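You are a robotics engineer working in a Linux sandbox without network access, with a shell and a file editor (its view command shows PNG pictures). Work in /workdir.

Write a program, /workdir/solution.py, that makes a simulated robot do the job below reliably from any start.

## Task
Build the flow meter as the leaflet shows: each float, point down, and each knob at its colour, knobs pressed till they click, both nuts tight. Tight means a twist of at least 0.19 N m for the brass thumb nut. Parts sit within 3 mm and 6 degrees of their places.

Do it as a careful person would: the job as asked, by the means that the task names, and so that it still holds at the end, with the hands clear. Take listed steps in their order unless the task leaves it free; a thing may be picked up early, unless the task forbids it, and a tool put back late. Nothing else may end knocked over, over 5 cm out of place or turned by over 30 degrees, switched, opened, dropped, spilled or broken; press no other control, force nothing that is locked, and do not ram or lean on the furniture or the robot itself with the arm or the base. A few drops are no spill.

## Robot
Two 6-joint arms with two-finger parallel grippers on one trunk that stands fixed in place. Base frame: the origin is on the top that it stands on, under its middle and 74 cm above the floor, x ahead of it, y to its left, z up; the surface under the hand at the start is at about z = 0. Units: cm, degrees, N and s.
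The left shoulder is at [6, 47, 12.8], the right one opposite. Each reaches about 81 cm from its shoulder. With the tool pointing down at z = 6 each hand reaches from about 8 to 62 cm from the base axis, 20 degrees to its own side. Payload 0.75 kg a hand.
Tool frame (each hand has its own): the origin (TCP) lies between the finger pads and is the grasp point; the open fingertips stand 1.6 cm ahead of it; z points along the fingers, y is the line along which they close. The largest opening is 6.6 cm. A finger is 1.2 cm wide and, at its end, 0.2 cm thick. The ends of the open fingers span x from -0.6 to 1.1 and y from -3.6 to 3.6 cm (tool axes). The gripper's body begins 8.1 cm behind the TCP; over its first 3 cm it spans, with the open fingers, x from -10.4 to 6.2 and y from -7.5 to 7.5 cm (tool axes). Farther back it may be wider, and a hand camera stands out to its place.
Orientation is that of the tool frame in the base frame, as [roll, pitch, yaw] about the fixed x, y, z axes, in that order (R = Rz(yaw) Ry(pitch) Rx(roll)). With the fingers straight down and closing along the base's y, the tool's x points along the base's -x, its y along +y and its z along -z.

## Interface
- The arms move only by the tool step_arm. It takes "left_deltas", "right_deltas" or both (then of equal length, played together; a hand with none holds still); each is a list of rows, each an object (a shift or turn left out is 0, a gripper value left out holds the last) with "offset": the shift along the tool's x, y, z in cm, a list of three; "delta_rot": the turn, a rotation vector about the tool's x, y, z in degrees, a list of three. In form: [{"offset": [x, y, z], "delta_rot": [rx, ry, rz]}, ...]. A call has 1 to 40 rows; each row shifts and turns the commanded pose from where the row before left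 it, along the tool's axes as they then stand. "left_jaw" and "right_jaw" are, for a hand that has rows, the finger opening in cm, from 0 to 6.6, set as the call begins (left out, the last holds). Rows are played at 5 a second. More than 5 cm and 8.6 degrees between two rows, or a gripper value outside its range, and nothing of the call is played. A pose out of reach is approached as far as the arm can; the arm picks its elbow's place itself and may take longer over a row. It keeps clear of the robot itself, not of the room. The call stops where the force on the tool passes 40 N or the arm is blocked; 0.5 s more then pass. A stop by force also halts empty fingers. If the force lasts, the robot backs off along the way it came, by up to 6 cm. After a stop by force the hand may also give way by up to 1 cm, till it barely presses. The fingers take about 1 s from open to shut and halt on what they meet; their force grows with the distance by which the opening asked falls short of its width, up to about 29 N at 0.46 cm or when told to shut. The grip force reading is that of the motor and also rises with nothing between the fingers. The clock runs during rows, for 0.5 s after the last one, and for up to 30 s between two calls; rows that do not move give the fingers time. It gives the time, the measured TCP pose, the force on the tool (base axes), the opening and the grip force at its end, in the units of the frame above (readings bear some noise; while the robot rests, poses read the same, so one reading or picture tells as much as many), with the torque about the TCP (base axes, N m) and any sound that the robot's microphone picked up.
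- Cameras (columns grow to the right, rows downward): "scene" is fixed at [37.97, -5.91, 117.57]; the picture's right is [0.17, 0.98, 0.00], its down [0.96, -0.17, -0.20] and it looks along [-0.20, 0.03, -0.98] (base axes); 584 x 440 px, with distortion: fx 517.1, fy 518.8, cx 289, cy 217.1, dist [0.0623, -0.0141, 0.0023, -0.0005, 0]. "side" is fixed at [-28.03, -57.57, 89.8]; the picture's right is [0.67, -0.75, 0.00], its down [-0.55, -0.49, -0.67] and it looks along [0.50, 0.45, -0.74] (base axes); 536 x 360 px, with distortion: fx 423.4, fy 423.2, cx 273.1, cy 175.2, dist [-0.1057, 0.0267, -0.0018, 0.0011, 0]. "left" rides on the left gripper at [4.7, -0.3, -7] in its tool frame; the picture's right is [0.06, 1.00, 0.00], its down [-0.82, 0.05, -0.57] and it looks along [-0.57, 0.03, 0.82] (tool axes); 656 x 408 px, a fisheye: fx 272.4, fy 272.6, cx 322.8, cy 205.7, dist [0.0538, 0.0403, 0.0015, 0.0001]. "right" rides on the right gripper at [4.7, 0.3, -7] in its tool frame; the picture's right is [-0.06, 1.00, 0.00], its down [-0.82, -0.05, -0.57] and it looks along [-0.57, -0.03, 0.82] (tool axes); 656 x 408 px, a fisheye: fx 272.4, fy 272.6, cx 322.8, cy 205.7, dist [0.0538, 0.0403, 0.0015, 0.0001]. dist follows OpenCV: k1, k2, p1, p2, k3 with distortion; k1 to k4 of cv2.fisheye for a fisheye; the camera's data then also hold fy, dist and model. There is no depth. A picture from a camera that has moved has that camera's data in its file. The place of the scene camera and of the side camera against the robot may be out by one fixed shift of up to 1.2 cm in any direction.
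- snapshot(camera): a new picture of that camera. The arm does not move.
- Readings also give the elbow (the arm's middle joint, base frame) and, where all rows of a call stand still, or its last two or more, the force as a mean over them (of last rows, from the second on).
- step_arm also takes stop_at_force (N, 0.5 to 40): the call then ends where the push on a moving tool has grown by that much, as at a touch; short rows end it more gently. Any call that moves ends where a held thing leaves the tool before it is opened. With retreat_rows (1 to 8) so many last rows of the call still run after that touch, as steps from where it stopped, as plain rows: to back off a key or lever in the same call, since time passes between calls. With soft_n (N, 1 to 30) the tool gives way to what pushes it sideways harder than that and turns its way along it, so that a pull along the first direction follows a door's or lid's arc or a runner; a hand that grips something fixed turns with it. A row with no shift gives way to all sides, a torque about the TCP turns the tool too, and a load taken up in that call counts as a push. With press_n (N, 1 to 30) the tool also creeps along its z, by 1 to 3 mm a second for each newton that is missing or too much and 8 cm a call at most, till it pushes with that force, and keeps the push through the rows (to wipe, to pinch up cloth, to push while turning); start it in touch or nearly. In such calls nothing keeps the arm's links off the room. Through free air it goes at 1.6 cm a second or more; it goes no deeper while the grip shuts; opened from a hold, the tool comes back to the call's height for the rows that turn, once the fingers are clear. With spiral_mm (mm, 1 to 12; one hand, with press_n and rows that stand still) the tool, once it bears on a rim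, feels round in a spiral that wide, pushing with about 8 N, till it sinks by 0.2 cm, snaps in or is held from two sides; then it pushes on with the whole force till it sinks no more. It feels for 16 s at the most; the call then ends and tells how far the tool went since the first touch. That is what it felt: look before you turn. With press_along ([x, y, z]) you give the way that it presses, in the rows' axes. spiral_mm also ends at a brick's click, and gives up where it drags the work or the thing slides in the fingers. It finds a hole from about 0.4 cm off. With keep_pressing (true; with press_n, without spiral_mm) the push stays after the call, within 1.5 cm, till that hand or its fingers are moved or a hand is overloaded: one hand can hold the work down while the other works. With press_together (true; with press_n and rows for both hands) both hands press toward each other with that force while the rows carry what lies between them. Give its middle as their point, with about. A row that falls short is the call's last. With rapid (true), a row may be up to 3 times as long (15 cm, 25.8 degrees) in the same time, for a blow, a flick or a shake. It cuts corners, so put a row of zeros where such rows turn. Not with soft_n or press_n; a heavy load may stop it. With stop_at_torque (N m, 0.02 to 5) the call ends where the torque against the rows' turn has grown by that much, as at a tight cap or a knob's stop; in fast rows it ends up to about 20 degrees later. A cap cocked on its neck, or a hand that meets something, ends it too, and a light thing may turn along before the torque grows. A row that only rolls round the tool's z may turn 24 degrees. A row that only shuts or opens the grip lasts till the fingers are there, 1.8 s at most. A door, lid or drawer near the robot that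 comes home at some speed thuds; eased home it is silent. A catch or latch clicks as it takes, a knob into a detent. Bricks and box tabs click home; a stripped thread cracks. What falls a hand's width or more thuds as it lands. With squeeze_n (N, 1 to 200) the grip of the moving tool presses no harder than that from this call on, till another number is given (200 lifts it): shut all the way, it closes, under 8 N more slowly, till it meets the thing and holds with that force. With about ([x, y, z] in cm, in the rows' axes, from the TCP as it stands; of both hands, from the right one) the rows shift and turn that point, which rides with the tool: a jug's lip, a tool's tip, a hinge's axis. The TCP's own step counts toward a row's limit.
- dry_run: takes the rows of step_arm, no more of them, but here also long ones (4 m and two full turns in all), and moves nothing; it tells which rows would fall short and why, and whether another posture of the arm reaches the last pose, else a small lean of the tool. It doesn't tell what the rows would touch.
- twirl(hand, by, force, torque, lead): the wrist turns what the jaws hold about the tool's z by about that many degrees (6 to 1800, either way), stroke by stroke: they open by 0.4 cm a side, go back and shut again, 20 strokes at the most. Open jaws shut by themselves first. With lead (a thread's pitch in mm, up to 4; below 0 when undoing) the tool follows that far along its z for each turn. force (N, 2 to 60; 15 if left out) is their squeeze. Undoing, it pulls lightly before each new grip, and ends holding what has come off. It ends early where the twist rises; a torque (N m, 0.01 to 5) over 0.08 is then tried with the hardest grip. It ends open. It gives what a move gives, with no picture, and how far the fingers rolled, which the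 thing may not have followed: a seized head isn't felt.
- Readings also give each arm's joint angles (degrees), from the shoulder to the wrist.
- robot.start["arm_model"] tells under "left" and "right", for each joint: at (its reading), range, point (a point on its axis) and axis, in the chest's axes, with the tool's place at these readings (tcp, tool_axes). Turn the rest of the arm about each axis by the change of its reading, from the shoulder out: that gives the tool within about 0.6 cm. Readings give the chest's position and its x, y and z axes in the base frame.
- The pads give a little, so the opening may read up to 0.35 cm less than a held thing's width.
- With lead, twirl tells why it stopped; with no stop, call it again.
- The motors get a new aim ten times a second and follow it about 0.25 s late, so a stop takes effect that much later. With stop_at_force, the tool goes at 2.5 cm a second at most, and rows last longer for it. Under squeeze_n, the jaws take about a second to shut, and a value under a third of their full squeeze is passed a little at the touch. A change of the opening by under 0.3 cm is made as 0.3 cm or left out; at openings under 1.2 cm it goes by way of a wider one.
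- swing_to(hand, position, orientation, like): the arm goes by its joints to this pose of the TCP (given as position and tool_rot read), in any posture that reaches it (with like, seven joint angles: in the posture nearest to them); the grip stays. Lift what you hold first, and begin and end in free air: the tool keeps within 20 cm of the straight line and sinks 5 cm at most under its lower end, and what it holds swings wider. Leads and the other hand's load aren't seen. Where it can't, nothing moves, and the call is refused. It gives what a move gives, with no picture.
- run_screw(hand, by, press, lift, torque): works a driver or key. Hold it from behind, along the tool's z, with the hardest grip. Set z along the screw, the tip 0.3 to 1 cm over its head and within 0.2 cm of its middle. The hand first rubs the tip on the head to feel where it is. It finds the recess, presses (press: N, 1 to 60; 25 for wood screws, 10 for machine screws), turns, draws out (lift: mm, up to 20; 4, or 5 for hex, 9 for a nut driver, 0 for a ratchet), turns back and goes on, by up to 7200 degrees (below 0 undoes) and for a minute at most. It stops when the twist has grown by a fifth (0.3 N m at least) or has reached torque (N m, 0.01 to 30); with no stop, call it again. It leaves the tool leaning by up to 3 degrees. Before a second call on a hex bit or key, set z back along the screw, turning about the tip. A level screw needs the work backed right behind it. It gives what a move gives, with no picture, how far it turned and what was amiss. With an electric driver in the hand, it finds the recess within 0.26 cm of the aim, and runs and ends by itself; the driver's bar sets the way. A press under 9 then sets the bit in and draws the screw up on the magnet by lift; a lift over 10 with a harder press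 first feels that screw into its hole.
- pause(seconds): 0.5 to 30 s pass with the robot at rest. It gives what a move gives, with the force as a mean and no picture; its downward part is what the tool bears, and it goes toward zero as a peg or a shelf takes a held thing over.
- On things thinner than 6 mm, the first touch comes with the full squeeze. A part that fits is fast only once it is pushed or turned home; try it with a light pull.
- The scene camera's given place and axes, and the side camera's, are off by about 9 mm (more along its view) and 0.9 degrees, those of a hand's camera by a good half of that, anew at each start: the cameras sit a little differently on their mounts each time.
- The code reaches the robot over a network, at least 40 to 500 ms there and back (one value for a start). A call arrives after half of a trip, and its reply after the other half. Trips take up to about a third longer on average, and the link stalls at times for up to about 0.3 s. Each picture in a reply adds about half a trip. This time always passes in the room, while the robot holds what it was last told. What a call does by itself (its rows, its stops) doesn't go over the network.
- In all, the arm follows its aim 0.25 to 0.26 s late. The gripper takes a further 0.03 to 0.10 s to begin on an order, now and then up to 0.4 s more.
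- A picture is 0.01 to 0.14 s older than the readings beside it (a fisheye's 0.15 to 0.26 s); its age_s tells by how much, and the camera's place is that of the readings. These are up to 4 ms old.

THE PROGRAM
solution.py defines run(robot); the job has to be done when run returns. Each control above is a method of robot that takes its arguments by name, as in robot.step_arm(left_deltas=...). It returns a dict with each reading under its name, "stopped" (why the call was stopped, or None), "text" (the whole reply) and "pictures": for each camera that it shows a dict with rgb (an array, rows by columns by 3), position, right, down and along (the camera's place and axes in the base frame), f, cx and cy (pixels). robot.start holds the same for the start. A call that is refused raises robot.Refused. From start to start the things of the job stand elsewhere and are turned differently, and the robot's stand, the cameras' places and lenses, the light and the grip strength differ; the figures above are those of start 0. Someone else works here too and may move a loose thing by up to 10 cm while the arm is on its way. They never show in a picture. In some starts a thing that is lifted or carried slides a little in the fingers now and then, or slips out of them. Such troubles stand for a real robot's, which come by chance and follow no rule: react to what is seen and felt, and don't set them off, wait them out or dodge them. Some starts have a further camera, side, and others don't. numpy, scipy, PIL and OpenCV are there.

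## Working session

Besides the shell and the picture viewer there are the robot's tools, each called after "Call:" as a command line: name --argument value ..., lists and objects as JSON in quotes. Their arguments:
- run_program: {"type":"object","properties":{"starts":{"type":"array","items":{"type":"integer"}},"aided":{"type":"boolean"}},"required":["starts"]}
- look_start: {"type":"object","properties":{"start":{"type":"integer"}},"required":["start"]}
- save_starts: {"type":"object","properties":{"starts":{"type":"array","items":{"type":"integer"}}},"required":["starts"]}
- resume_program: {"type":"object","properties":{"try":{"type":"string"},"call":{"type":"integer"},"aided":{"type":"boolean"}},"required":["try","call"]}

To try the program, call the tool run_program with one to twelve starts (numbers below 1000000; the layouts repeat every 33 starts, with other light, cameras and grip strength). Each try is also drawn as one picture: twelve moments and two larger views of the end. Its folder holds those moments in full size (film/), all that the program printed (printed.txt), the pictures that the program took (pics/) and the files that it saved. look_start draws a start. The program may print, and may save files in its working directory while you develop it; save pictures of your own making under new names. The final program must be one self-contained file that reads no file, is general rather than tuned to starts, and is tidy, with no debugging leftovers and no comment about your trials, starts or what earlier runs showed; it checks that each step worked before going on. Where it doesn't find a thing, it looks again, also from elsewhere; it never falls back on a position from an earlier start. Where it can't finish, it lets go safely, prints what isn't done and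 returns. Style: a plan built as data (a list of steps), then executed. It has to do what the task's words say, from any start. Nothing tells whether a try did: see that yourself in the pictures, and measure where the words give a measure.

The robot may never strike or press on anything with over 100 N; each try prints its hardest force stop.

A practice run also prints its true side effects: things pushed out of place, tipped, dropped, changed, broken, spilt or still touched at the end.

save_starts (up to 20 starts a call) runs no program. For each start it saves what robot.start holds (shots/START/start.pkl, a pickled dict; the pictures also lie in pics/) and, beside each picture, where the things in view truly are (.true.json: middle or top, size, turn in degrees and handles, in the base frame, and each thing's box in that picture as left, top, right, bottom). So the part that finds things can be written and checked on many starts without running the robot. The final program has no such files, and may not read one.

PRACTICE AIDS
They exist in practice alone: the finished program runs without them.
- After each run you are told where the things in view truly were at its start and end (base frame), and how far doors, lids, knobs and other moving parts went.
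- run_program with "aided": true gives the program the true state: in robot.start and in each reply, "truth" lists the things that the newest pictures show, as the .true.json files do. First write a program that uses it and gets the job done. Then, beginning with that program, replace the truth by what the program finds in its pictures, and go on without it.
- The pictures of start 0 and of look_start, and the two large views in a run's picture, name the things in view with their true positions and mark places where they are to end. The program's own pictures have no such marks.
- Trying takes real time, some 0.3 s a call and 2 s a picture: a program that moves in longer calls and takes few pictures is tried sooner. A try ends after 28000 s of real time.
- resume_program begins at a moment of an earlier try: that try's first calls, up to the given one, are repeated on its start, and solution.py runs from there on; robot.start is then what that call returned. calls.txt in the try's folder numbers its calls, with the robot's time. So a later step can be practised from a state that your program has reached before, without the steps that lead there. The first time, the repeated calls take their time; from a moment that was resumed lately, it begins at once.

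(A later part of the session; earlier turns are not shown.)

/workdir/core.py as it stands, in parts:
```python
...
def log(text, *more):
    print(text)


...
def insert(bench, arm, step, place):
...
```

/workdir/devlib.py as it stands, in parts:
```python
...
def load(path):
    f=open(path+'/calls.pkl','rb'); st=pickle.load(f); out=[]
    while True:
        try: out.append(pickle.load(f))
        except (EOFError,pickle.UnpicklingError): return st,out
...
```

Call:
run_program --starts '[1,5,10,13,23,2,4,6,19,20,24,29]' --aided true

```text
start 1: the program ran to its end; ended at 1694 s after 979 calls; force stops 0; side effects: none; picture: runs/024_start1/film.png
truly, at the start (base frame, cm): flow tube middle [40.1, 39.2, 5.1], turned -93.0 degrees; red float middle [34.0, 34.0, 2.6], turned -93.0 degrees; outlet stopper middle [43.3, -12.6, 2.3], turned 5.0 degrees; flow tube middle [39.8, 33.7, 5.1], turned -93.0 degrees; yellow float middle [32.9, 22.6, 1.1], turned 107.0 degrees; outlet stopper middle [19.1, -33.0, 2.3], turned -70.0 degrees; flow tube middle [39.6, 28.2, 5.1], turned -93.0 degrees; blue float middle [31.4, 38.2, 1.1], turned -73.0 degrees; outlet stopper middle [16.4, -12.3, 2.3], turned -49.0 degrees; spacer sleeve middle [33.0, -12.3, 4.9], turned -84.0 degrees; spacer sleeve middle [34.7, -29.8, 4.9], turned -84.0 degrees; backing plate middle [37.7, -20.7, 5.3], turned -84.0 degrees; head bar middle [23.3, -10.6, 0.8], turned -86.0 degrees; red valve knob middle [12.6, 12.5, 0.9], turned -51.0 degrees; yellow valve knob middle [24.4, 49.7, 0.9], turned 32.0 degrees; blue valve knob middle [21.2, 32.3, 0.9], turned -152.0 degrees
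truly, at the end (base frame, cm): flow tube middle [32.0, 10.0, 6.5], turned -135.0 degrees; red float middle [32.1, 14.6, 3.1], turned -82.0 degrees; outlet stopper middle [32.0, 10.0, 12.4], turned -73.0 degrees; flow tube middle [32.0, 5.4, 6.5], turned -139.0 degrees; yellow float middle [32.0, 10.1, 3.1], turned 47.0 degrees; outlet stopper middle [32.0, 5.4, 12.4], turned -20.0 degrees; flow tube middle [32.0, 14.6, 6.5], turned -105.0 degrees; blue float middle [31.9, 5.4, 3.1], turned -118.0 degrees; outlet stopper middle [32.0, 14.6, 12.4], turned -34.0 degrees; spacer sleeve middle [32.0, 18.6, 7.7], turned -68.0 degrees; spacer sleeve middle [32.0, 1.4, 7.7], turned -54.0 degrees; backing plate middle [33.8, 10.0, 7.1], turned -90.0 degrees; head bar middle [32.0, 10.1, 12.7], turned -90.0 degrees; red valve knob middle [27.8, 14.6, 3.8], turned -53.0 degrees; yellow valve knob middle [27.8, 10.0, 3.8], turned -13.0 degrees; blue valve knob middle [27.8, 5.4, 3.8], turned 178.0 degrees
red knob: the red knob is not where it was

start 5: the program ran to its end; ended at 1489 s after 904 calls; force stops 0; side effects: none; picture: runs/024_start5/film.png
truly, at the start (base frame, cm): flow tube middle [35.8, 36.5, 5.1], turned -90.0 degrees; red float middle [40.4, 32.6, 1.1], turned -27.0 degrees; outlet stopper middle [38.6, -41.3, 2.3], turned 121.0 degrees; flow tube middle [35.8, 31.0, 5.1], turned -90.0 degrees; yellow float middle [30.0, 25.5, 2.6], turned -90.0 degrees; outlet stopper middle [31.6, -35.8, 2.3], turned 59.0 degrees; flow tube middle [35.8, 25.5, 5.1], turned -90.0 degrees; blue float middle [35.0, 42.3, 1.1], turned -169.0 degrees; outlet stopper middle [42.3, 1.1, 2.3], turned -18.0 degrees; spacer sleeve middle [33.2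, -11.7, 4.9], turned -102.0 degrees; spacer sleeve middle [29.6, -28.9, 4.9], turned -102.0 degrees; backing plate middle [35.1, -21.1, 5.3], turned -102.0 degrees; head bar middle [14.7, 1.0, 0.8], turned -47.0 degrees; red valve knob middle [24.5, 22.8, 0.9], turned 50.0 degrees; yellow valve knob middle [19.9, 36.4, 0.9], turned -49.0 degrees; blue valve knob middle [14.0, 25.3, 0.9], turned 58.0 degrees
truly, at the end (base frame, cm): flow tube middle [32.0, 5.0, 6.5], turned -135.0 degrees; red float middle [32.0, 9.6, 3.1], turned -71.0 degrees; outlet stopper middle [32.0, 0.4, 12.4], turned -148.0 degrees; flow tube middle [32.0, 9.6, 6.5], turned -120.0 degrees; yellow float middle [32.0, 5.1, 3.1], turned -105.0 degrees; outlet stopper middle [32.0, 5.0, 12.4], turned 92.0 degrees; flow tube middle [32.0, 0.4, 6.5], turned -121.0 degrees; blue float middle [31.9, 0.4, 3.1], turned -164.0 degrees; outlet stopper middle [32.0, 9.6, 12.4], turned -31.0 degrees; spacer sleeve middle [32.0, 13.6, 7.7], turned -105.0 degrees; spacer sleeve middle [32.0, -3.6, 7.7], turned -75.0 degrees; backing plate middle [33.8, 5.1, 7.1], turned -90.0 degrees; head bar middle [32.0, 5.0, 12.7], turned -90.0 degrees; red valve knob middle [27.8, 9.6, 3.8], turned 36.0 degrees; yellow valve knob middle [27.8, 5.0, 3.8], turned -109.0 degrees; brass thumb nut middle [32.0, -3.6, 14.2], turned -172.0 degrees

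start 10: the program ran to its end; ended at 1369 s after 897 calls; force stops 0; side effects: none; picture: runs/024_start10/film.png
truly, at the start (base frame, cm): flow tube middle [36.1, 45.7, 5.1], turned -97.0 degrees; red float middle [29.6, 40.9, 2.6], turned -97.0 degrees; outlet stopper middle [33.5, 12.2, 2.3], turned -50.0 degrees; flow tube middle [35.4, 40.2, 5.1], turned -97.0 degrees; yellow float middle [19.1, 26.1, 1.1], turned -70.0 degrees; outlet stopper middle [22.7, -33.0, 2.3], turned 175.0 degrees; flow tube middle [34.7, 34.7, 5.1], turned -97.0 degrees; blue float middle [30.3, 46.4, 2.6], turned -97.0 degrees; outlet stopper middle [18.7, -23.9, 2.3], turned -180.0 degrees; spacer sleeve middle [36.2, 0.7, 4.9], turned -101.0 degrees; spacer sleeve middle [32.7, -16.6, 4.9], turned -101.0 degrees; backing plate middle [38.2, -8.7, 5.3], turned -101.0 degrees; head bar middle [15.1, -12.9, 0.8], turned 21.0 degrees; red valve knob middle [10.5, 23.4, 0.9], turned -151.0 degrees; yellow valve knob middle [20.5, 48.8, 0.9], turned -3.0 degrees; blue valve knob middle [25.3, 28.5, 0.9], turned 165.0 degrees
truly, at the end (base frame, cm): flow tube middle [27.0, 15.0, 6.5], turned -150.0 degrees; red float middle [26.9, 19.7, 3.1], turned -145.0 degrees; outlet stopper middle [26.9, 19.6, 12.4], turned -110.0 degrees; flow tube middle [27.0, 10.4, 6.5], turned -149.0 degrees; yellow float middle [27.0, 15.0, 3.1], turned -38.0 degrees; outlet stopper middle [27.0, 10.4, 12.4], turned 177.0 degrees; flow tube middle [27.0, 19.6, 6.5], turned -135.0 degrees; blue float middle [27.0, 10.4, 3.1], turned -127.0 degrees; outlet stopper middle [27.0, 15.0, 12.4], turned 166.0 degrees; spacer sleeve middle [27.0, 23.6, 7.7], turned -90.0 degrees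; spacer sleeve middle [27.0, 6.4, 7.7], turned -80.0 degrees; backing plate middle [28.8, 15.1, 7.1], turned 90.0 degrees; head bar middle [27.0, 15.0, 12.7], turned 90.0 degrees; red valve knob middle [22.8, 19.6, 3.8], turned -166.0 degrees; yellow valve knob middle [22.8, 15.0, 3.8], turned -107.0 degrees; blue valve knob middle [22.8, 10.4, 3.8], turned -58.0 degrees

start 13: the program ran to its end; ended at 1685 s after 976 calls; force stops 0; side effects: none; picture: runs/024_start13/film.png
truly, at the start (base frame, cm): flow tube middle [32.0, 38.5, 5.1], turned -86.0 degrees; red float middle [26.7, 32.6, 2.6], turned -86.0 degrees; outlet stopper middle [37.0, -2.4, 2.3], turned -35.0 degrees; flow tube middle [32.4, 33.0, 5.1], turned -86.0 degrees; yellow float middle [27.1, 27.1, 2.6], turned -86.0 degrees; outlet stopper middle [15.5, -8.2, 2.3], turned -16.0 degrees; flow tube middle [32.8, 27.5, 5.1], turned -86.0 degrees; blue float middle [20.8, 46.3, 1.1], turned 131.0 degrees; outlet stopper middle [6.1, -22.1, 2.3], turned 13.0 degrees; spacer sleeve middle [28.5, -10.4, 4.9], turned -77.0 degrees; spacer sleeve middle [32.4, -27.5, 4.9], turned -77.0 degrees; backing plate middle [34.2, -18.1, 5.3], turned -77.0 degrees; head bar middle [1.8, -16.9, 0.8], turned 34.0 degrees; red valve knob middle [3.5, 25.6, 0.9], turned 34.0 degrees; yellow valve knob middle [16.9, 27.9, 0.9], turned -6.0 degrees; blue valve knob middle [10.3, 36.5, 0.9], turned -30.0 degrees
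truly, at the end (base frame, cm): flow tube middle [27.0, 0.4, 6.5], turned -119.0 degrees; outlet stopper middle [27.0, 5.1, 12.4], turned -34.0 degrees; flow tube middle [27.0, 9.6, 6.5], turned -120.0 degrees; outlet stopper middle [27.0, 9.6, 12.4], turned -1.0 degrees; flow tube middle [27.0, 5.0, 6.5], turned -105.0 degrees; outlet stopper middle [27.0, 0.4, 12.4], turned -17.0 degrees; spacer sleeve middle [27.0, 13.6, 7.7], turned -86.0 degrees; spacer sleeve middle [27.0, -3.6, 7.7], turned -55.0 degrees; backing plate middle [28.8, 5.0, 7.1], turned -90.0 degrees; head bar middle [27.0, 5.0, 12.7], turned 90.0 degrees; red valve knob middle [22.8, 9.6, 3.8], turned 35.0 degrees; yellow valve knob middle [22.8, 5.0, 3.8], turned -36.0 degrees; blue valve knob middle [22.8, 0.4, 3.8], turned -89.0 degrees; brass thumb nut middle [27.0, -3.6, 14.2], turned 176.0 degrees; brass thumb nut middle [27.0, 13.6, 14.2], turned 132.0 degrees; flow tube holder middle [29.3, 33.0, 1.1], turned -86.0 degrees
blue knob: no hand can take the blue knob to its place
blue float: the blue float is not where it was

start 23: the program ran to its end; ended at 2309 s after 1233 calls; force stops 0; side effects: none; picture: runs/024_start23/film.png
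truly, at the start (base frame, cm): flow tube middle [39.8, 22.2, 5.1], turned -97.0 degrees; red float middle [24.1, 14.2, 1.1], turned 57.0 degrees; outlet stopper middle [46.5, -34.5, 2.3], turned 7.0 degrees; flow tube middle [39.1, 16.8, 5.1], turned -97.0 degrees; yellow float middle [24.6, 10.2, 1.1], turned -67.0 degrees; outlet stopper middle [40.2, -55.0, 2.3], turned 75.0 degrees; flow tube middle [38.4, 11.3, 5.1], turned -97.0 degrees; blue float middle [26.4, 27.0, 1.1], turned 91.0 degrees; outlet stopper middle [42.6, -40.1, 2.3], turned -28.0 degrees; spacer sleeve middle [34.0, -28.2, 4.9], turned -89.0 degrees; spacer sleeve middle [34.3, -45.8, 4.9], turned -89.0 degrees; backing plate middle [38.0, -37.0, 5.3], turned -89.0 degrees; head bar middle [9.1, -20.6, 0.8], turned 116.0 degrees; red valve knob middle [7.5, 2.7, 0.9], turned 55.0 degrees; yellow valve knob middle [31.7, 29.4, 0.9], turned 156.0 degrees; blue valve knob middle [18.8, 9.6, 0.9], turned 138.0 degrees
truly, at the end (base frame, cm): flow tube middle [32.0, -5.4, 6.5], turned -118.0 degrees; red float middle [32.0, -5.4, 3.1], turned 40.0 degrees; outlet stopper middle [32.1, -10.0, 12.4], turned 52.0 degrees; flow tube middle [32.0, -14.6, 6.5], turned -117.0 degrees; yellow float middle [32.0, -9.9, 3.1], turned -96.0 degrees; outlet stopper middle [32.0, -5.4, 12.4], turned 149.0 degrees; flow tube middle [32.0, -10.0, 6.5], turned -105.0 degrees; blue float middle [31.9, -14.6, 3.1], turned 43.0 degrees; outlet stopper middle [32.0, -14.6, 12.4], turned 16.0 degrees; spacer sleeve middle [32.0, -18.6, 7.7], turned -69.0 degrees; spacer sleeve middle [32.0, -1.4, 7.7], turned -54.0 degrees; backing plate middle [43.4, -37.2, 1.3], turned -90.0 degrees; head bar middle [9.1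, -20.6, 0.8], turned 116.0 degrees; red valve knob middle [27.8, -5.4, 3.8], turned 144.0 degrees; yellow valve knob middle [27.8, -10.0, 3.8], turned 115.0 degrees; blue valve knob middle [27.8, -14.6, 3.8], turned 153.0 degrees
backing plate: the right arm stopped: stopped in row 7 (right hand): the held thing left the tool; the commanded pose is now the measured one
backing plate: no backing plate is to be seen
backing plate: no backing plate is to be seen
backing plate: no backing plate is to be seen
backing plate: no backing plate is to be seen
backing plate: no backing plate is to be seen
backing plate: no backing plate is to be seen
backing plate: no backing plate is to be seen
backing plate: no backing plate is to be seen
Stopped, because no backing plate is to be seen. Not done: backing plate, head bar, nut, nut.

start 2: the program ran to its end; ended at 2669 s after 1502 calls; force stops 0; side effects: none; picture: runs/024_start2/film.png
truly, at the start (base frame, cm): flow tube middle [41.4, 39.6, 5.1], turned -103.0 degrees; red float middle [24.2, 38.6, 1.1], turned -45.0 degrees; outlet stopper middle [41.6, -3.5, 2.3], turned -11.0 degrees; flow tube middle [40.2, 34.2, 5.1], turned -103.0 degrees; yellow float middle [39.0, 25.4, 1.1], turned 108.0 degrees; outlet stopper middle [16.9, -23.5, 2.3], turned 6.0 degrees; flow tube middle [39.0, 28.8, 5.1], turned -103.0 degrees; blue float middle [36.3, 48.2, 1.1], turned 25.0 degrees; outlet stopper middle [34.7, -31.6, 2.3], turned -28.0 degrees; spacer sleeve middle [36.4, -7.6, 4.9], turned -81.0 degrees; spacer sleeve middle [39.3, -25.0, 4.9], turned -81.0 degrees; backing plate middle [41.6, -15.7, 5.3], turned -81.0 degrees; head bar middle [11.2, 2.3, 0.8], turned -109.0 degrees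; red valve knob middle [6.0, 22.0, 0.9], turned 32.0 degrees; yellow valve knob middle [30.6, 48.5, 0.9], turned -86.0 degrees; blue valve knob middle [15.3, 34.7, 0.9], turned 114.0 degrees
truly, at the end (base frame, cm): flow tube middle [32.0, 14.6, 6.5], turned -144.0 degrees; red float middle [32.0, 14.6, 3.1], turned -31.0 degrees; outlet stopper middle [32.0, 14.6, 12.4], turned 3.0 degrees; flow tube middle [32.0, 5.4, 6.5], turned -136.0 degrees; yellow float middle [32.0, 10.0, 3.1], turned -5.0 degrees; outlet stopper middle [32.0, 5.4, 12.4], turned 5.0 degrees; flow tube middle [32.0, 10.0, 6.5], turned -136.0 degrees; blue float middle [32.0, 5.5, 3.1], turned 3.0 degrees; outlet stopper middle [32.0, 10.0, 12.4], turned 17.0 degrees; spacer sleeve middle [32.0, 18.6, 7.7], turned -91.0 degrees; spacer sleeve middle [32.0, 1.4, 7.7], turned 39.0 degrees; backing plate middle [33.8, 10.0, 7.1], turned -90.0 degrees; head bar middle [32.0, 10.0, 12.7], turned -90.0 degrees; red valve knob middle [27.8, 14.6, 3.8], turned 33.0 degrees; yellow valve knob middle [27.8, 10.0, 3.8], turned -116.0 degrees; blue valve knob middle [27.8, 5.4, 3.8], turned 158.0 degrees
sleeve: the sleeve is held awkwardly
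nut: the left arm stopped: stopped in row 8 (left hand): the held thing left the tool; the commanded pose is now the measured one
nut: the nut is not where it was
nut: the nut is not where it was
nut: the nut is not where it was
nut: the nut is not where it was
nut: no nut is to be seen
nut: the nut is not where it was
nut: the nut is not where it was
nut: no nut is to be seen
nut: the nut is not where it was
Stopped, because the nut is not where it was. Not done: nut.

start 4: the program ran to its end; ended at 1551 s after 1023 calls; force stops 0; side effects: none; picture: runs/024_start4/film.png
truly, at the start (base frame, cm): flow tube middle [41.0, 31.5, 5.1], turned -86.0 degrees; red float middle [35.6, 25.6, 2.6], turned -86.0 degrees; outlet stopper middle [29.4, 11.0, 2.9], turned 115.0 degrees; flow tube middle [41.4, 26.0, 5.1], turned -86.0 degrees; yellow float middle [24.6, 24.3, 1.1], turned -89.0 degrees; outlet stopper middle [28.1, -10.3, 2.9], turned 77.0 degrees; flow tube middle [41.7, 20.5, 5.1], turned -86.0 degrees; blue float middle [24.9, 33.8, 1.1], turned 63.0 degrees; outlet stopper middle [40.8, -44.8, 2.3], turned 40.0 degrees; spacer sleeve middle [36.4, -18.1, 4.9], turned -91.0 degrees; spacer sleeve middle [36.3, -35.7, 4.9], turned -91.0 degrees; backing plate middle [40.1, -26.9, 5.3], turned -91.0 degrees; head bar middle [11.8, -25.1, 0.8], turned 122.0 degrees; red valve knob middle [28.4, 17.6, 0.9], turned -27.0 degrees; yellow valve knob middle [34.1, 41.8, 0.9], turned 109.0 degrees; blue valve knob middle [8.5, 12.9, 0.9], turned -78.0 degrees
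truly, at the end (base frame, cm): flow tube middle [32.0, 4.6, 6.5], turned -121.0 degrees; red float middle [32.0, 4.6, 3.1], turned -102.0 degrees; outlet stopper middle [32.0, -4.6, 12.4], turned 83.0 degrees; flow tube middle [32.0, -4.6, 6.5], turned -121.0 degrees; outlet stopper middle [32.0, 0.0, 12.4], turned 62.0 degrees; flow tube middle [32.0, 0.0, 6.5], turned -106.0 degrees; blue float middle [32.0, -4.6, 3.1], turned 44.0 degrees; outlet stopper middle [32.0, 4.6, 12.4], turned 98.0 degrees; spacer sleeve middle [32.0, 8.6, 7.7], turned -55.0 degrees; spacer sleeve middle [32.0, -8.6, 7.7], turned -54.0 degrees; backing plate middle [33.8, 0.1, 7.1], turned -90.0 degrees; head bar middle [32.0, 0.1, 12.7], turned 90.0 degrees; red valve knob middle [27.8, 4.6, 3.8], turned -87.0 degrees; yellow valve knob middle [27.8, 0.0, 3.8], turned 34.0 degrees; blue valve knob middle [27.8, -4.6, 3.8], turned -63.0 degrees; brass thumb nut middle [32.0, -8.6, 14.2], turned 176.0 degrees
yellow float: the yellow float is not where it was

start 6: the program ran to its end; ended at 2027 s after 1002 calls; force stops 0; side effects: none; picture: runs/024_start6/film.png
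truly, at the start (base frame, cm): flow tube middle [38.8, 29.4, 5.1], turned -76.0 degrees; red float middle [24.1, 17.2, 1.1], turned -36.0 degrees; outlet stopper middle [10.9, -2.4, 2.3], turned 40.0 degrees; flow tube middle [40.1, 24.1, 5.1], turned -76.0 degrees; yellow float middle [28.4, 10.2, 1.1], turned 81.0 degrees; outlet stopper middle [26.7, -42.0, 2.3], turned -170.0 degrees; flow tube middle [41.4, 18.7, 5.1], turned -76.0 degrees; blue float middle [27.9, 32.1, 1.1], turned -33.0 degrees; outlet stopper middle [27.2, -47.7, 2.3], turned -128.0 degrees; spacer sleeve middle [41.3, -23.0, 4.9], turned -108.0 degrees; spacer sleeve middle [35.9, -39.8, 4.9], turned -108.0 degrees; backing plate middle [42.2, -32.5, 5.3], turned -108.0 degrees; head bar middle [15.0, -13.4, 0.8], turned -75.0 degrees; red valve knob middle [17.5, 12.3, 0.9], turned 127.0 degrees; yellow valve knob middle [18.8, 16.7, 0.9], turned -99.0 degrees; blue valve knob middle [10.7, 17.0, 0.9], turned 41.0 degrees
truly, at the end (base frame, cm): flow tube middle [32.0, -5.0, 6.5], turned -105.0 degrees; red float middle [31.9, -0.4, 3.1], turned 53.0 degrees; outlet stopper middle [32.0, -9.6, 12.4], turned -20.0 degrees; flow tube middle [32.0, -0.4, 6.5], turned -105.0 degrees; yellow float middle [32.0, -4.9, 3.1], turned 53.0 degrees; outlet stopper middle [32.0, -0.4, 12.4], turned -125.0 degrees; flow tube middle [32.0, -9.6, 6.5], turned -107.0 degrees; blue float middle [32.0, -9.7, 3.1], turned -33.0 degrees; outlet stopper middle [32.0, -5.0, 12.4], turned -68.0 degrees; spacer sleeve middle [32.0, -13.6, 7.7], turned -90.0 degrees; spacer sleeve middle [32.0, 3.6, 7.7], turned -54.0 degrees; backing plate middle [33.8, -5.0, 7.1], turned -90.0 degrees; head bar middle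 [32.0, -5.0, 12.7], turned -90.0 degrees; red valve knob middle [27.8, -0.4, 3.8], turned 111.0 degrees; yellow valve knob middle [27.8, -5.0, 3.8], turned -129.0 degrees; blue valve knob middle [27.8, -9.6, 3.8], turned 41.0 degrees
backing plate: the backing plate does not go into its slot

start 19: the program ran to its end; ended at 1622 s after 1170 calls; force stops 0; side effects: none; picture: runs/024_start19/film.png
truly, at the start (base frame, cm): flow tube middle [37.9, 44.0, 5.1], turned -95.0 degrees; red float middle [40.2, 34.7, 1.1], turned -133.0 degrees; outlet stopper middle [2.5, -17.0, 2.3], turned 106.0 degrees; flow tube middle [37.4, 38.5, 5.1], turned -95.0 degrees; yellow float middle [39.2, 22.9, 1.1], turned -73.0 degrees; outlet stopper middle [15.6, -8.1, 2.3], turned -88.0 degrees; flow tube middle [36.9, 33.1, 5.1], turned -95.0 degrees; blue float middle [32.1, 44.5, 2.6], turned -95.0 degrees; outlet stopper middle [41.7, -0.7, 1.1], turned 140.0 degrees; spacer sleeve middle [34.5, -7.1, 4.9], turned -76.0 degrees; spacer sleeve middle [38.7, -24.2, 4.9], turned -76.0 degrees; backing plate middle [40.3, -14.7, 5.3], turned -76.0 degrees; head bar middle [3.1, -21.8, 0.8], turned 46.0 degrees; red valve knob middle [32.4, 26.8, 0.9], turned 175.0 degrees; yellow valve knob middle [18.5, 42.8, 0.9], turned -118.0 degrees; blue valve knob middle [18.5, 18.4, 0.9], turned 52.0 degrees
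truly, at the end (base frame, cm): flow tube middle [32.0, 14.6, 6.5], turned -146.0 degrees; red float middle [32.0, 14.6, 3.1], turned -56.0 degrees; outlet stopper middle [31.9, 10.0, 12.4], turned 29.0 degrees; flow tube middle [32.0, 5.4, 6.5], turned -135.0 degrees; yellow float middle [32.0, 10.0, 3.1], turned -100.0 degrees; outlet stopper middle [31.9, 14.6, 12.4], turned -57.0 degrees; flow tube middle [32.0, 10.0, 6.5], turned -136.0 degrees; blue float middle [31.9, 5.5, 3.1], turned -137.0 degrees; outlet stopper middle [32.0, 5.4, 12.4], turned -19.0 degrees; spacer sleeve middle [32.0, 18.7, 7.7], turned -73.0 degrees; spacer sleeve middle [32.0, 1.4, 7.7], turned -51.0 degrees; backing plate middle [12.6, -1.7, 4.7], turned -90.0 degrees; head bar middle [3.1, -21.8, 0.8], turned 46.0 degrees; red valve knob middle [27.8, 14.6, 3.8], turned 130.0 degrees; yellow valve knob middle [27.8, 10.0, 3.8], turned 168.0 degrees; blue valve knob middle [27.8, 5.4, 3.8], turned -52.0 degrees
backing plate: the backing plate does not go into its slot
backing plate: the backing plate does not go into its slot
backing plate: something is in the right hand's way
backing plate: the backing plate does not sit in its place
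backing plate: the backing plate does not go into its slot
backing plate: the backing plate does not sit in its place
backing plate: the backing plate does not go into its slot
backing plate: the backing plate does not go into its slot
backing plate: the backing plate does not go into its slot
Stopped, because the backing plate does not go into its slot. Not done: backing plate, head bar, nut, nut.

start 20: the program ran to its end; ended at 1642 s after 943 calls; force stops 0; side effects: none; picture: runs/024_start20/film.png
truly, at the start (base frame, cm): flow tube middle [25.8, 36.5, 5.1], turned -90.0 degrees; red float middle [20.0, 31.0, 2.6], turned -90.0 degrees; outlet stopper middle [19.6, 17.6, 2.3], turned 139.0 degrees; flow tube middle [25.8, 31.0, 5.1], turned -90.0 degrees; yellow float middle [15.8, 24.0, 1.1], turned -31.0 degrees; outlet stopper middle [35.5, 9.4, 2.3], turned 85.0 degrees; flow tube middle [25.8, 25.5, 5.1], turned -90.0 degrees; blue float middle [29.6, 36.8, 1.1], turned -135.0 degrees; outlet stopper middle [9.3, 2.1, 2.3], turned -118.0 degrees; spacer sleeve middle [24.6, -12.1, 4.9], turned -74.0 degrees; spacer sleeve middle [29.5, -29.0, 4.9], turned -74.0 degrees; backing plate middle [30.7, -19.5, 5.3], turned -74.0 degrees; head bar middle [-0.2, -26.3, 0.8], turned 40.0 degrees; red valve knob middle [13.7, 16.2, 0.9], turned 146.0 degrees; yellow valve knob middle [4.7, 24.4, 0.9], turned -76.0 degrees; blue valve knob middle [9.3, 17.5, 0.9], turned 175.0 degrees
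truly, at the end (base frame, cm): flow tube middle [22.0, 9.6, 6.5], turned -135.0 degrees; red float middle [22.1, 9.6, 3.1], turned -114.0 degrees; outlet stopper middle [22.0, 0.4, 12.4], turned 4.0 degrees; flow tube middle [22.0, 0.4, 6.5], turned -120.0 degrees; yellow float middle [22.0, 5.1, 3.1], turned -74.0 degrees; outlet stopper middle [22.0, 9.6, 12.4], turned 55.0 degrees; flow tube middle [22.0, 5.0, 6.5], turned -120.0 degrees; outlet stopper middle [22.0, 5.0, 12.4], turned 122.0 degrees; spacer sleeve middle [22.0, 13.6, 7.7], turned -57.0 degrees; spacer sleeve middle [22.0, -3.6, 7.7], turned -34.0 degrees; backing plate middle [23.8, 5.1, 7.1], turned -90.0 degrees; head bar middle [22.0, 5.0, 12.7], turned 90.0 degrees; red valve knob middle [17.8, 9.6, 3.8], turned 56.0 degrees; yellow valve knob middle [17.8, 5.0, 3.8], turned -76.0 degrees; blue valve knob middle [17.8, 0.4, 3.8], turned -171.0 degrees; brass thumb nut middle [22.0, -3.6, 14.2], turned -65.0 degrees

start 24: the program ran to its end; ended at 1418 s after 970 calls; force stops 0; side effects: none; picture: runs/024_start24/film.png
truly, at the start (base frame, cm): flow tube middle [35.8, 41.5, 5.1], turned -90.0 degrees; red float middle [39.4, 37.1, 1.1], turned -178.0 degrees; outlet stopper middle [15.0, 5.8, 2.3], turned 80.0 degrees; flow tube middle [35.8, 36.0, 5.1], turned -90.0 degrees; yellow float middle [39.4, 33.9, 1.1], turned 172.0 degrees; outlet stopper middle [47.2, -16.1, 2.3], turned 124.0 degrees; flow tube middle [35.8, 30.5, 5.1], turned -90.0 degrees; blue float middle [40.2, 44.7, 1.1], turned -137.0 degrees; outlet stopper middle [8.6, -6.6, 2.3], turned 165.0 degrees; spacer sleeve middle [35.3, -7.1, 4.9], turned -88.0 degrees; spacer sleeve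 middle [36.0, -24.7, 4.9], turned -88.0 degrees; backing plate middle [39.5, -15.8, 5.3], turned -88.0 degrees; head bar middle [14.3, -13.6, 0.8], turned -138.0 degrees; red valve knob middle [40.8, 19.6, 0.9], turned 144.0 degrees; yellow valve knob middle [23.6, 41.2, 0.9], turned -84.0 degrees; blue valve knob middle [21.1, 31.0, 0.9], turned -64.0 degrees
truly, at the end (base frame, cm): flow tube middle [32.0, 10.0, 6.5], turned -135.0 degrees; outlet stopper middle [32.0, 14.6, 12.4], turned 109.0 degrees; flow tube middle [32.0, 5.4, 6.5], turned -135.0 degrees; outlet stopper middle [32.0, 5.4, 12.4], turned 138.0 degrees; flow tube middle [32.0, 14.6, 6.5], turned -105.0 degrees; outlet stopper middle [32.0, 10.0, 12.4], turned 179.0 degrees; spacer sleeve middle [32.0, 18.6, 7.7], turned -90.0 degrees; spacer sleeve middle [32.0, 1.4, 7.7], turned -52.0 degrees; backing plate middle [34.1, 10.0, 7.1], turned -90.0 degrees; head bar middle [32.0, 10.0, 12.7], turned -90.0 degrees; red valve knob middle [27.8, 14.6, 3.8], turned 99.0 degrees; yellow valve knob middle [27.8, 10.0, 3.8], turned -159.0 degrees; blue valve knob middle [27.8, 5.4, 3.8], turned -27.0 degrees; brass thumb nut middle [32.0, 1.4, 14.2], turned -134.0 degrees; brass thumb nut middle [32.0, 18.6, 14.2], turned -110.0 degrees; flow tube holder middle [32.6, 36.1, 1.1], turned -89.0 degrees
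nut: the right arm stopped: out of reach

start 29: the program ran to its end; ended at 1697 s after 1062 calls; force stops 0; side effects: none; picture: runs/024_start29/film.png
truly, at the start (base frame, cm): flow tube middle [41.0, 46.5, 5.1], turned -85.0 degrees; red float middle [26.6, 43.6, 1.1], turned -147.0 degrees; outlet stopper middle [21.7, 19.0, 2.3], turned 9.0 degrees; flow tube middle [41.5, 41.0, 5.1], turned -85.0 degrees; yellow float middle [24.4, 36.3, 1.1], turned 62.0 degrees; outlet stopper middle [14.0, -0.9, 1.1], turned 2.0 degrees; flow tube middle [42.0, 35.5, 5.1], turned -85.0 degrees; blue float middle [25.8, 54.1, 1.1], turned -162.0 degrees; outlet stopper middle [32.5, 1.2, 2.3], turned 40.0 degrees; spacer sleeve middle [38.3, -7.1, 4.9], turned -88.0 degrees; spacer sleeve middle [38.8, -24.7, 4.9], turned -88.0 degrees; backing plate middle [42.3, -15.8, 5.3], turned -88.0 degrees; head bar middle [13.9, -10.1, 0.8], turned 1.0 degrees; red valve knob middle [4.0, 31.3, 0.9], turned -99.0 degrees; yellow valve knob middle [29.4, 49.9, 0.9], turned 20.0 degrees; blue valve knob middle [20.9, 34.2, 0.9], turned -137.0 degrees
truly, at the end (base frame, cm): flow tube middle [32.0, 15.0, 6.5], turned -135.0 degrees; red float middle [32.1, 19.6, 3.1], turned -164.0 degrees; outlet stopper middle [32.0, 19.6, 12.4], turned 24.0 degrees; flow tube middle [32.0, 19.6, 6.5], turned -120.0 degrees; yellow float middle [31.9, 15.1, 3.1], turned 50.0 degrees; outlet stopper middle [32.0, 10.4, 12.4], turned -123.0 degrees; flow tube middle [32.0, 10.4, 6.5], turned -135.0 degrees; blue float middle [32.0, 10.4, 3.1], turned 157.0 degrees; outlet stopper middle [32.0, 15.0, 12.4], turned 25.0 degrees; spacer sleeve middle [32.0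, 23.6, 7.7], turned -70.0 degrees; spacer sleeve middle [32.0, 6.4, 7.7], turned -53.0 degrees; backing plate middle [33.8, 14.4, 7.6], turned -90.0 degrees; head bar middle [13.9, -10.1, 0.8], turned 1.0 degrees; red valve knob middle [27.8, 19.6, 3.8], turned -100.0 degrees; yellow valve knob middle [27.8, 15.0, 3.8], turned -11.0 degrees; blue valve knob middle [27.8, 10.4, 3.8], turned -107.0 degrees
backing plate: something is in the right hand's way
backing plate: the backing plate does not sit in its place
backing plate: the backing plate is not where it was
backing plate: no backing plate is to be seen
backing plate: no backing plate is to be seen
backing plate: no backing plate is to be seen
backing plate: no backing plate is to be seen
backing plate: no backing plate is to be seen
backing plate: no backing plate is to be seen
Stopped, because no backing plate is to be seen. Not done: backing plate, head bar, nut, nut.
```

```bash
cd /workdir
cat > tmp/st.py <<'E'
import sys,re
run,k=sys.argv[1],int(sys.argv[2]); n=int(sys.argv[3]) if len(sys.argv)>3 else 99; on=False; c=0; prev=None
for l in open('/workdir/runs/%s/log.txt'%run):
    if 'STEP' in l: on=('STEP %d '%k) in l; continue
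    if on and 'stock' not in l:
        key=(l.split()[0],l.split()[2])
        if key==prev and key[1]=='load' and len(sys.argv)<5: continue
        prev=key; l=re.sub(r'\s+',' ',l).replace('[ ','[').replace(' ]',']'); l=l.split(' ',3); print(l[1] if l[0]=='' else l[0],*(l[3:] if l[0]=='' else l[2:])); c+=1
        if c>=n: break
E
for s in 1 5 10 13; do echo "== $s"; python3 tmp/st.py 024_start$s 14 | grep -v -E "rack|meter" | cut -c1-140; done
```

```text
== 1
672 backing plate right cost 8.6 final True lean 25 25 at [37.84 -20.58 5.37] opening 1.3 
675 backing plate 0.44/18 [-0.01 -0.04 0.01 0.01 1.17 -0.32] 
680 backing plate 0.62/27 [-0.01 0. 0.02 -0.11 -0.58 0.63] 
681 grip off [0.09 0.05 0.22 0.14 -0.9 0.36] width 0.3 force 32.9 
684 load 0.65/34 [-0. 0.01 0. 0.18 -0. 0.35] w 0.3 | err [0.15 -0.01 0.11] tilt 2/2 
687 load 0.70/36 [-0. 0. -0. 0.04 -0. -0.05] w 0.3 | err [0.04 -0. 0.1] tilt 2/2 
690 touch [-0.07 0.23 0.09 0.75 -0.27] F [0.6, -0.1, 0.5] 0.3 
699 settled [-0.05 0.35 1.19 2.68 0.1] F [5.2, 7.6, 1.3] 0.3 
700 slot [0.07 0.39 0.49 2.79 -0.17] F [2.8, 5.5, 1.9] 0.3 
701 slot [0.06 -0.16 0.09 2.69 -0.01] F [7.0, 12.6, 0.4] 0.3 
702 slot [0.01 -0.23 0.23 0.27 -0.06] F [-4.8, -8.9, -2.1] 0.3 
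702 release [0.01 -0.23 0.23 0.27 -0.06] F [-4.8, -8.9, -2.1] 0.3 
707 seat 0.75/38 [-0. -0.03 0.13 0.4 0.24 0.42] | err [-0.05 -0.02 0.11] tilt 0/0 
== 5
610 backing plate right cost 2.6 final True lean 12 13 at [35.35 -20.23 5.34] opening 1.8 
613 backing plate 0.87/37 [-0.08 0.03 0.03 0.03 -0.01 -0.39] 
617 backing plate 0.70/31 [-0.05 0.03 0.07 0.16 0.45 -0.05] 
618 grip off [-0.07 -0.13 0.11 -0.2 0.58 -0.1] width 0.29 force 33.1 
621 load 0.70/40 [-0. 0.01 0. 0.18 -0. 0.31] w 0.29 | err [0.46 0.08 0.1] tilt 0/0 
624 load 0.72/42 [-0. 0. -0. -0.21 -0. -0.09] w 0.29 | err [0.04 0.11 0.15] tilt 2/2 
627 touch [-0.01 0.25 -0. 0.5 -0.31] F [2.5, 5.2, 3.1] 0.29 
635 settled [-0.03 0.21 1.25 2.39 0.01] F [2.4, 4.9, 0.2] 0.29 
636 slot [0.03 0.37 0.44 2.68 -0.1] F [2.7, 5.7, 1.6] 0.29 
637 slot [0.04 -0.06 0.06 2.7 -0.03] F [6.3, 13.1, 0.7] 0.29 
638 slot [0. -0.12 0.08 0.56 -0.2] F [-5.0, -7.7, -2.4] 0.29 
638 release [0. -0.12 0.08 0.56 -0.2] F [-5.0, -7.7, -2.4] 0.29 
643 seat 0.83/43 [0.05 -0.04 0.01 0.33 0.96 -0.03] | err [0.06 -0.07 0.04] tilt 1/0 
== 10
563 backing plate left cost 15.0 final True lean 27 28 at [37.65 -8.47 5.38] opening 1.3 
566 backing plate 0.83/35 [-0.05 0.15 -0.02 0.02 -0.28 -0.01] 
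572 backing plate 0.88/41 [-0.06 0.07 0.01 0.34 0.43 -0.06] 
573 grip off [-0.11 0.01 -0.04 -0.03 0.52 0.22] width 0.3 force 31.6 
576 load 0.91/48 [0. 0.04 -0. -0.02 -0. -0.12] w 0.3 | err [0.23 -0.18 0.04] tilt 1/0 
580 load 0.84/46 [0. -0.06 0. -0.09 -0. -0.04] w 0.3 | err [0.02 0. 0.39] tilt 3/2 
583 touch [0.14 -0.22 0.26 -0.68 -0.47] F [-1.7, 0.9, 10.2] 0.3 
590 settled [-0.05 0.28 1.14 2.56 -0.06] F [0.1, -2.1, 0.8] 0.3 
591 slot [0.13 0.5 0.82 2.43 0.11] F [2.0, -2.9, 8.8] 0.3 
592 slot [0.12 0.18 0.81 2.92 0.34] F [-3.4, 9.6, 0.2] 0.3 
593 slot [0.24 0.18 -0.07 0.73 0.03] F [2.8, -4.0, -0.1] 0.3 
593 release [0.24 0.18 -0.07 0.73 0.03] F [2.8, -4.0, -0.1] 0.3 
598 seat 0.87/45 [0.03 0.14 -0.13 0.19 0.27 0.42] | err [-0.08 -0.01 -0.11] tilt 0/0 
== 13
695 backing plate right cost 2.1 final True lean 3 3 at [34.16 -17.99 5.34] opening 1.8 
698 backing plate 0.92/55 [-0.02 0.06 -0. -0.28 0.15 -0.41] 
702 backing plate 0.80/48 [0. 0.02 -0.01 0.22 -0.07 -0.03] 
703 grip off [-0.06 -0.03 -0.09 0.04 -0.01 0.17] width 0.3 force 32.5 
706 load 0.71/58 [0. 0.01 -0. 0.02 0. 0.12] w 0.3 | err [0.06 0.17 0.07] tilt 1/0 
709 load 0.71/58 [0. -0.01 -0. -0. 0. 0.07] w 0.3 | err [0.07 0.11 0.1] tilt 2/2 
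712 touch [-0.14 0.11 0.05 0.42 -0.22] F [3.8, 9.4, 6.2] 0.3 
721 settled [-0. 0.35 1.23 2.31 -0.18] F [3.9, 8.4, 2.0] 0.3 
722 slot [0.05 0.3 0.33 2.34 0.11] F [4.7, 10.0, 1.2] 0.3 
723 slot [0.06 -0.01 0.18 2.74 0.08] F [5.1, 12.7, 0.5] 0.3 
724 slot [0.03 -0.04 0.2 0.81 -0.08] F [-2.5, -7.4, -2.4] 0.3 
724 release [0.03 -0.04 0.2 0.81 -0.08] F [-2.5, -7.4, -2.4] 0.3 
729 seat 0.86/47 [0.05 -0.06 -0.32 0.23 0.79 0.03] | err [0.04 -0.03 -0.32] tilt 1/0 
```

```bash
cd /workdir && for s in 19 29 6; do echo "== $s"; python3 tmp/st.py 024_start$s 14 32 | grep -v -E "rack|meter" | cut -c1-140; done
```

```text
== 19
591 backing plate right cost 5.4 final True lean 20 20 at [39.63 -14.87 5.34] opening 1.8 
594 backing plate 0.88/35 [-0.06 0.01 0.03 0.06 0.2 -0.13] 
599 backing plate 0.89/49 [-0.04 0.02 0.05 0.16 0.34 0.08] 
600 grip off [-0.08 -0.15 0.14 -0.05 0.37 -0.15] width 0.3 force 28.9 
603 load 0.83/46 [0. 0.02 0. 0.02 0. 0.19] w 0.3 | err [0.06 -0.03 0.15] tilt 1/1 
606 load 0.76/42 [0. -0.01 0. -0.01 0. -0.09] w 0.3 | err [0.11 0.14 0.16] tilt 2/2 
609 touch [0.21 0.25 0.02 0.41 -0.3] F [1.7, 2.8, 0.5] 0.3 
618 settled [0. 0.36 1.79 2.81 -0.3] F [5.4, 8.5, 1.8] 0.3 
619 slot [-0.05 0.29 0.51 2.52 0.08] F [1.0, 1.2, 0.6] 0.3 
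620 slot [-0.07 -0.15 0.33 2.81 0.2] F [6.6, 13.0, 0.2] 0.3 
621 slot [-0.11 -0.17 0.48 0.41 -0.16] F [-5.0, -7.0, -1.8] 0.3 
624 touch [-0.08 0.26 -0.04 0.7 -0.05] F [5.8, 9.4, 5.3] 0.3 
628 settled [0.09 0.34 1.34 2.71 0.05] F [5.7, 9.8, 1.4] 0.3 
629 slot [0.03 0.4 0.43 2.62 0.06] F [5.3, 7.6, 5.2] 0.3 
630 slot [-0.08 -0.12 0.27 2.62 -0.1] F [6.4, 12.9, 0.4] 0.3 
631 slot [-0.15 -0.17 0.51 0.61 -0.28] F [-4.1, -8.5, -1.6] 0.3 
634 touch [0.01 0.27 -0.01 0.48 -0.14] F [-5.3, -7.8, 1.0] 0.3 
640 settled [-0.23 0.26 1.28 2.43 0.13] F [5.9, 10.6, -0.7] 0.3 
641 slot [-0.12 0.54 0.97 3.02 -0.14] F [6.3, 10.2, 2.7] 0.3 
642 slot [-0.07 -0.14 0.71 3.03 -0.3] F [6.6, 10.8, 0.7] 0.3 
643 slot [-0.02 -0.25 0.75 0.63 -0.29] F [-6.8, -8.7, -2.4] 0.3 
646 touch [-0.06 0.33 0.03 0.79 0.02] F [-0.8, 0.9, 2.9] 0.3 
655 settled [0.31 0.34 1.37 2.6 -0.04] F [6.1, 8.1, 0.8] 0.3 
656 slot [0.46 0.42 1. 2.81 -0.32] F [5.1, 7.8, 6.6] 0.3 
657 slot [0.25 0.02 1.02 3.1 -0.55] F [5.7, 11.0, 5.1] 0.3 
658 slot [0.24 -0.21 0.71 0.74 -0.49] F [-4.5, -8.6, 1.2] 0.3 
661 touch [0.04 0.2 0.02 0.5 -0.01] F [5.7, 8.6, 6.8] 0.3 
670 settled [-0.36 0.23 1.36 2.32 0.01] F [-0.1, -0.3, 0.1] 0.3 
671 slot [-0.37 0.41 0.85 2.75 0.07] F [4.7, 7.9, 5.4] 0.3 
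== 29
552 backing plate right cost 38.1 final True lean 38 38 at [42.31 -16.05 5.38] opening 1.3 
556 backing plate 0.87/38 [-0.04 -0. 0.02 -0. -0.05 -0.28] 
560 backing plate 0.81/43 [-0.03 0.05 0.07 0.21 0.12 0.02] 
561 grip off [-0.02 0.07 -0.02 0.18 0.18 0.06] width 0.29 force 33.4 
564 load 0.82/60 [-0. 0.01 -0. 0.08 -0. 0.06] w 0.29 | err [-0.42 -0.11 0.2] tilt 1/1 
567 load 0.81/56 [-0. -0. -0. 0.01 -0. -0.01] w 0.29 | err [-0.17 0.06 0.14] tilt 2/2 
570 touch [0.11 0.27 0.04 0.72 -0.04] F [2.4, 3.8, 6.1] 0.29 
576 settled [-0.02 0.36 1.32 2.81 0.07] F [2.5, 3.2, 1.1] 0.29 
577 slot [0.11 0.38 0.88 2.9 -0.31] F [2.3, 3.6, 1.5] 0.29 
578 slot [-0.02 -0.18 0.92 3. -0.61] F [4.2, 8.8, 1.5] 0.29 
579 slot [0.01 -0.43 0.63 0.36 -0.12] F [-4.3, -9.5, -1.0] 0.29 
582 touch [-0.03 0.52 0.54 1.14 -0.48] F [1.6, 3.1, 4.6] 0.29 
589 TROUBLE backing plate: something is in the right hand's way 
596 load 0.73/47 [-0. -0. -0. -0.12 0. -0.08] w 0.29 | err [-0.19 0.25 0.03] tilt 2/4 
599 touch [0.01 0.4 0.26 0.85 -0.29] F [1.9, 3.1, 3.9] 0.29 
607 settled [-0.05 0.29 1.43 2.48 -0.16] F [2.3, 0.4, 0.8] 0.29 
608 slot [-0.09 0.31 0.5 2.4 0.07] F [0.9, 2.0, 1.4] 0.29 
609 slot [-0.42 -0.09 0.39 2.53 0.22] F [5.5, 10.1, 0.0] 0.29 
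610 slot [-0.18 -0.15 0.6 0.77 -0.] F [-4.6, -9.1, 0.6] 0.29 
613 touch [0.06 0.31 -0.09 0.58 0.07] F [1.4, 1.3, 3.6] 0.29 
622 settled [-0.01 0.36 1.42 2.57 0.03] F [0.6, 1.2, 1.3] 0.29 
623 slot [-0.11 0.37 0.47 2.49 0.19] F [1.1, 1.9, 1.4] 0.29 
624 slot [-0.18 -0.1 0.44 2.4 0.2] F [5.3, 9.7, 1.4] 0.29 
625 slot [0.02 -0.39 0.18 0.13 0.] F [-5.5, -8.2, 0.3] 0.29 
625 release [0.02 -0.39 0.18 0.13 0.] F [-5.5, -8.2, 0.3] 0.29 
630 seat 0.42/22 [0.04 -0.26 0.59 1.07 1.14 0.04] | err [-0.11 0.3 0.15] tilt 1/4 
633 seat 0.50/26 [0.05 -0.12 0.31 -3.97 1.04 0.14] | err [-0.1 0.85 -0.14] tilt 4/4 
636 seat 0.63/17 [0.06 -0.49 0.28 -3.01 1.73 1.09] | err [-0.03 0.4 -0.17] tilt 3/4 
== 6
626 backing plate right cost 2.1 final True lean 0 2 at [42.36 -32.28 5.34] opening 1.8 
629 backing plate 0.91/39 [-0.21 -0.07 0.01 -0.17 -0.06 -0.64] 
633 backing plate 0.77/28 [-0.17 -0.05 0.07 -0.13 1.04 -0.11] 
634 grip off [-0.15 0.08 0.16 0. 0.91 0.19] width 0.3 force 33.1 
637 load 0.68/28 [-0. 0.01 0. 0.01 -0. 0.09] w 0.3 | err [0.04 -0.01 0.09] tilt 1/1 
640 load 0.67/27 [-0. -0. 0. -0. -0. 0.1] w 0.3 | err [-0.04 -0.05 0.05] tilt 2/2 
643 touch [0.32 0.33 -0.04 0.65 -0.8] F [4.3, 5.8, 11.2] 0.3 
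652 settled [0.11 0.16 1.14 2.43 -0.13] F [3.3, 5.1, 0.9] 0.3 
653 slot [0.06 0.38 0.55 2.62 -0.33] F [2.6, 1.8, 1.7] 0.3 
654 slot [-0.11 0.14 0.54 3.23 -0.24] F [7.0, 12.3, 0.9] 0.3 
655 slot [-0.2 -0.01 0.67 1.11 -0.22] F [-2.9, -5.2, 0.6] 0.3 
658 touch [0.05 0.29 0.03 0.62 -0.31] F [-1.6, -2.5, 4.5] 0.3 
665 settled [0.15 0.22 1.28 2.32 0.15] F [-2.9, -6.7, -1.4] 0.3 
666 slot [0.24 0.58 0.9 3.01 -0.35] F [5.2, 8.0, 5.2] 0.3 
667 slot [0.02 0.12 0.43 3.12 -0.36] F [6.5, 9.5, -0.1] 0.3 
668 slot [-0.01 0.1 0.36 1.2 -0.52] F [-3.3, -4.5, -1.2] 0.3 
671 touch [0.05 0.27 -0.02 0.61 -0.23] F [0.4, 0.5, 5.1] 0.3 
678 settled [-0.13 0.31 1.23 2.6 -0.05] F [1.8, 2.7, 1.7] 0.3 
679 slot [-0.14 0.64 0.58 3.19 -0.26] F [4.9, 7.5, 7.1] 0.3 
680 slot [-0.37 0.08 0.59 3.3 -0.17] F [4.0, 8.1, 2.3] 0.3 
681 slot [-0.19 0.01 0.76 1.19 -0.33] F [-4.3, -9.0, 3.4] 0.3 
684 touch [0.15 0.4 0.1 0.8 -0.44] F [2.8, 4.1, 9.4] 0.3 
693 settled [0.26 0.33 1.61 2.72 -0.08] F [1.3, 0.1, 0.8] 0.3 
694 slot [0.27 0.27 0.58 2.62 -0.08] F [1.0, 1.7, 2.6] 0.3 
695 slot [0.18 -0.04 0.58 2.82 -0.29] F [5.7, 8.8, 2.8] 0.3 
696 slot [0.28 -0.33 0.66 0.51 -0.25] F [-3.8, -7.7, 2.7] 0.3 
699 touch [-0.03 0.14 -0.07 0.51 -0.35] F [3.4, 4.8, 2.8] 0.3 
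708 settled [-0.24 0.41 1.31 2.5 -0.17] F [0.1, 0.1, 1.0] 0.3 
709 slot [-0.33 0.4 0.56 2.5 -0.07] F [4.4, 8.2, 3.9] 0.3 
```

```bash
cd /workdir && python3 tmp/st.py 024_start24 14 32 | grep -v -E "rack|meter" | cut -c1-140; cat > tmp/tr.py <<'E'
# truth track of one thing: tr.py RUN name [from]
import sys; sys.path.insert(0,'/workdir')
from devlib import load
import numpy as np
st,calls=load('/workdir/runs/'+sys.argv[1]); last=None; a=int(sys.argv[3]) if len(sys.argv)>3 else 0; b=int(sys.argv[4]) if len(sys.argv)>4 else 9999
for i,(n,kw,r) in enumerate(calls):
    if isinstance(r,str) or not a<=i+1<=b: continue
    T=[(tuple(t['centre']),t.get('tilt'),t.get('yaw',t.get('turn'))) for t in r.get('truth') or [] if sys.argv[2] in t['name'] and 'holder' not in t['name']]
    if T and T!=last: print(i+1,n,*T)
    last=T or last
E
python3 tmp/tr.py 024_start24 plate 640 | tail -22; python3 - <<'E'
import sys; sys.path.insert(0,'/workdir')
from devlib import load
st,calls=load('/workdir/runs/024_start24'); print([t for t in calls[-1][2]['truth'] if 'plate' in t['name'] or 'nut' in t['name']])
E
```

```text
607 backing plate right cost 6.7 final True lean 20 20 at [38.87 -15.73 5.33] opening 1.8 
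610 backing plate 0.87/35 [-0.12 -0.13 0.01 0.05 0.25 -0.61] 
617 backing plate 0.80/35 [-0.08 -0.09 0.02 -0.01 0.49 -0.1] 
618 grip off [0.14 -0.01 0.43 0.24 -0.07 -0.23] width 0.32 force 31.1 
621 load 0.71/36 [-0. 0.01 0. 0.24 -0. 0.33] w 0.29 | err [0.08 -0.07 0.05] tilt 2/1 
624 load 0.66/33 [-0. -0. -0. -0.14 -0. -0.07] w 0.29 | err [0.07 0.09 0.2] tilt 2/2 
627 touch [0.02 0.42 0.01 0.95 -0.48] F [-0.2, -0.1, 1.0] 0.29 
636 settled [0.11 0.44 1.82 2.84 -0.54] F [3.9, 4.7, 0.2] 0.29 
637 slot [0.01 0.49 0.21 2.73 -0.1] F [2.3, 3.6, 0.9] 0.29 
638 slot [-0.06 -0.24 0.14 2.6 0.13] F [6.8, 11.7, 1.4] 0.29 
639 slot [0.04 -0.31 0.33 0.52 -0.03] F [-6.1, -11.4, -0.1] 0.29 
639 release [0.04 -0.31 0.33 0.52 -0.03] F [-6.1, -11.4, -0.1] 0.29 
644 seat 0.61/25 [0.07 -0.26 0.23 -0.11 0.8 -0.51] | err [-0.19 -0.04 0.34] tilt 1/3 
640 step_arm ((34.1, 10.0, 7.1), 3, -90.0)
[{'name': 'backing plate', 'centre': [34.1, 10.0, 7.1], 'size': [14.0, 0.4, 9.4], 'yaw': -90.0, 'tilt': 3, 'foot_top_z': [2.4, 11.8]}]
```

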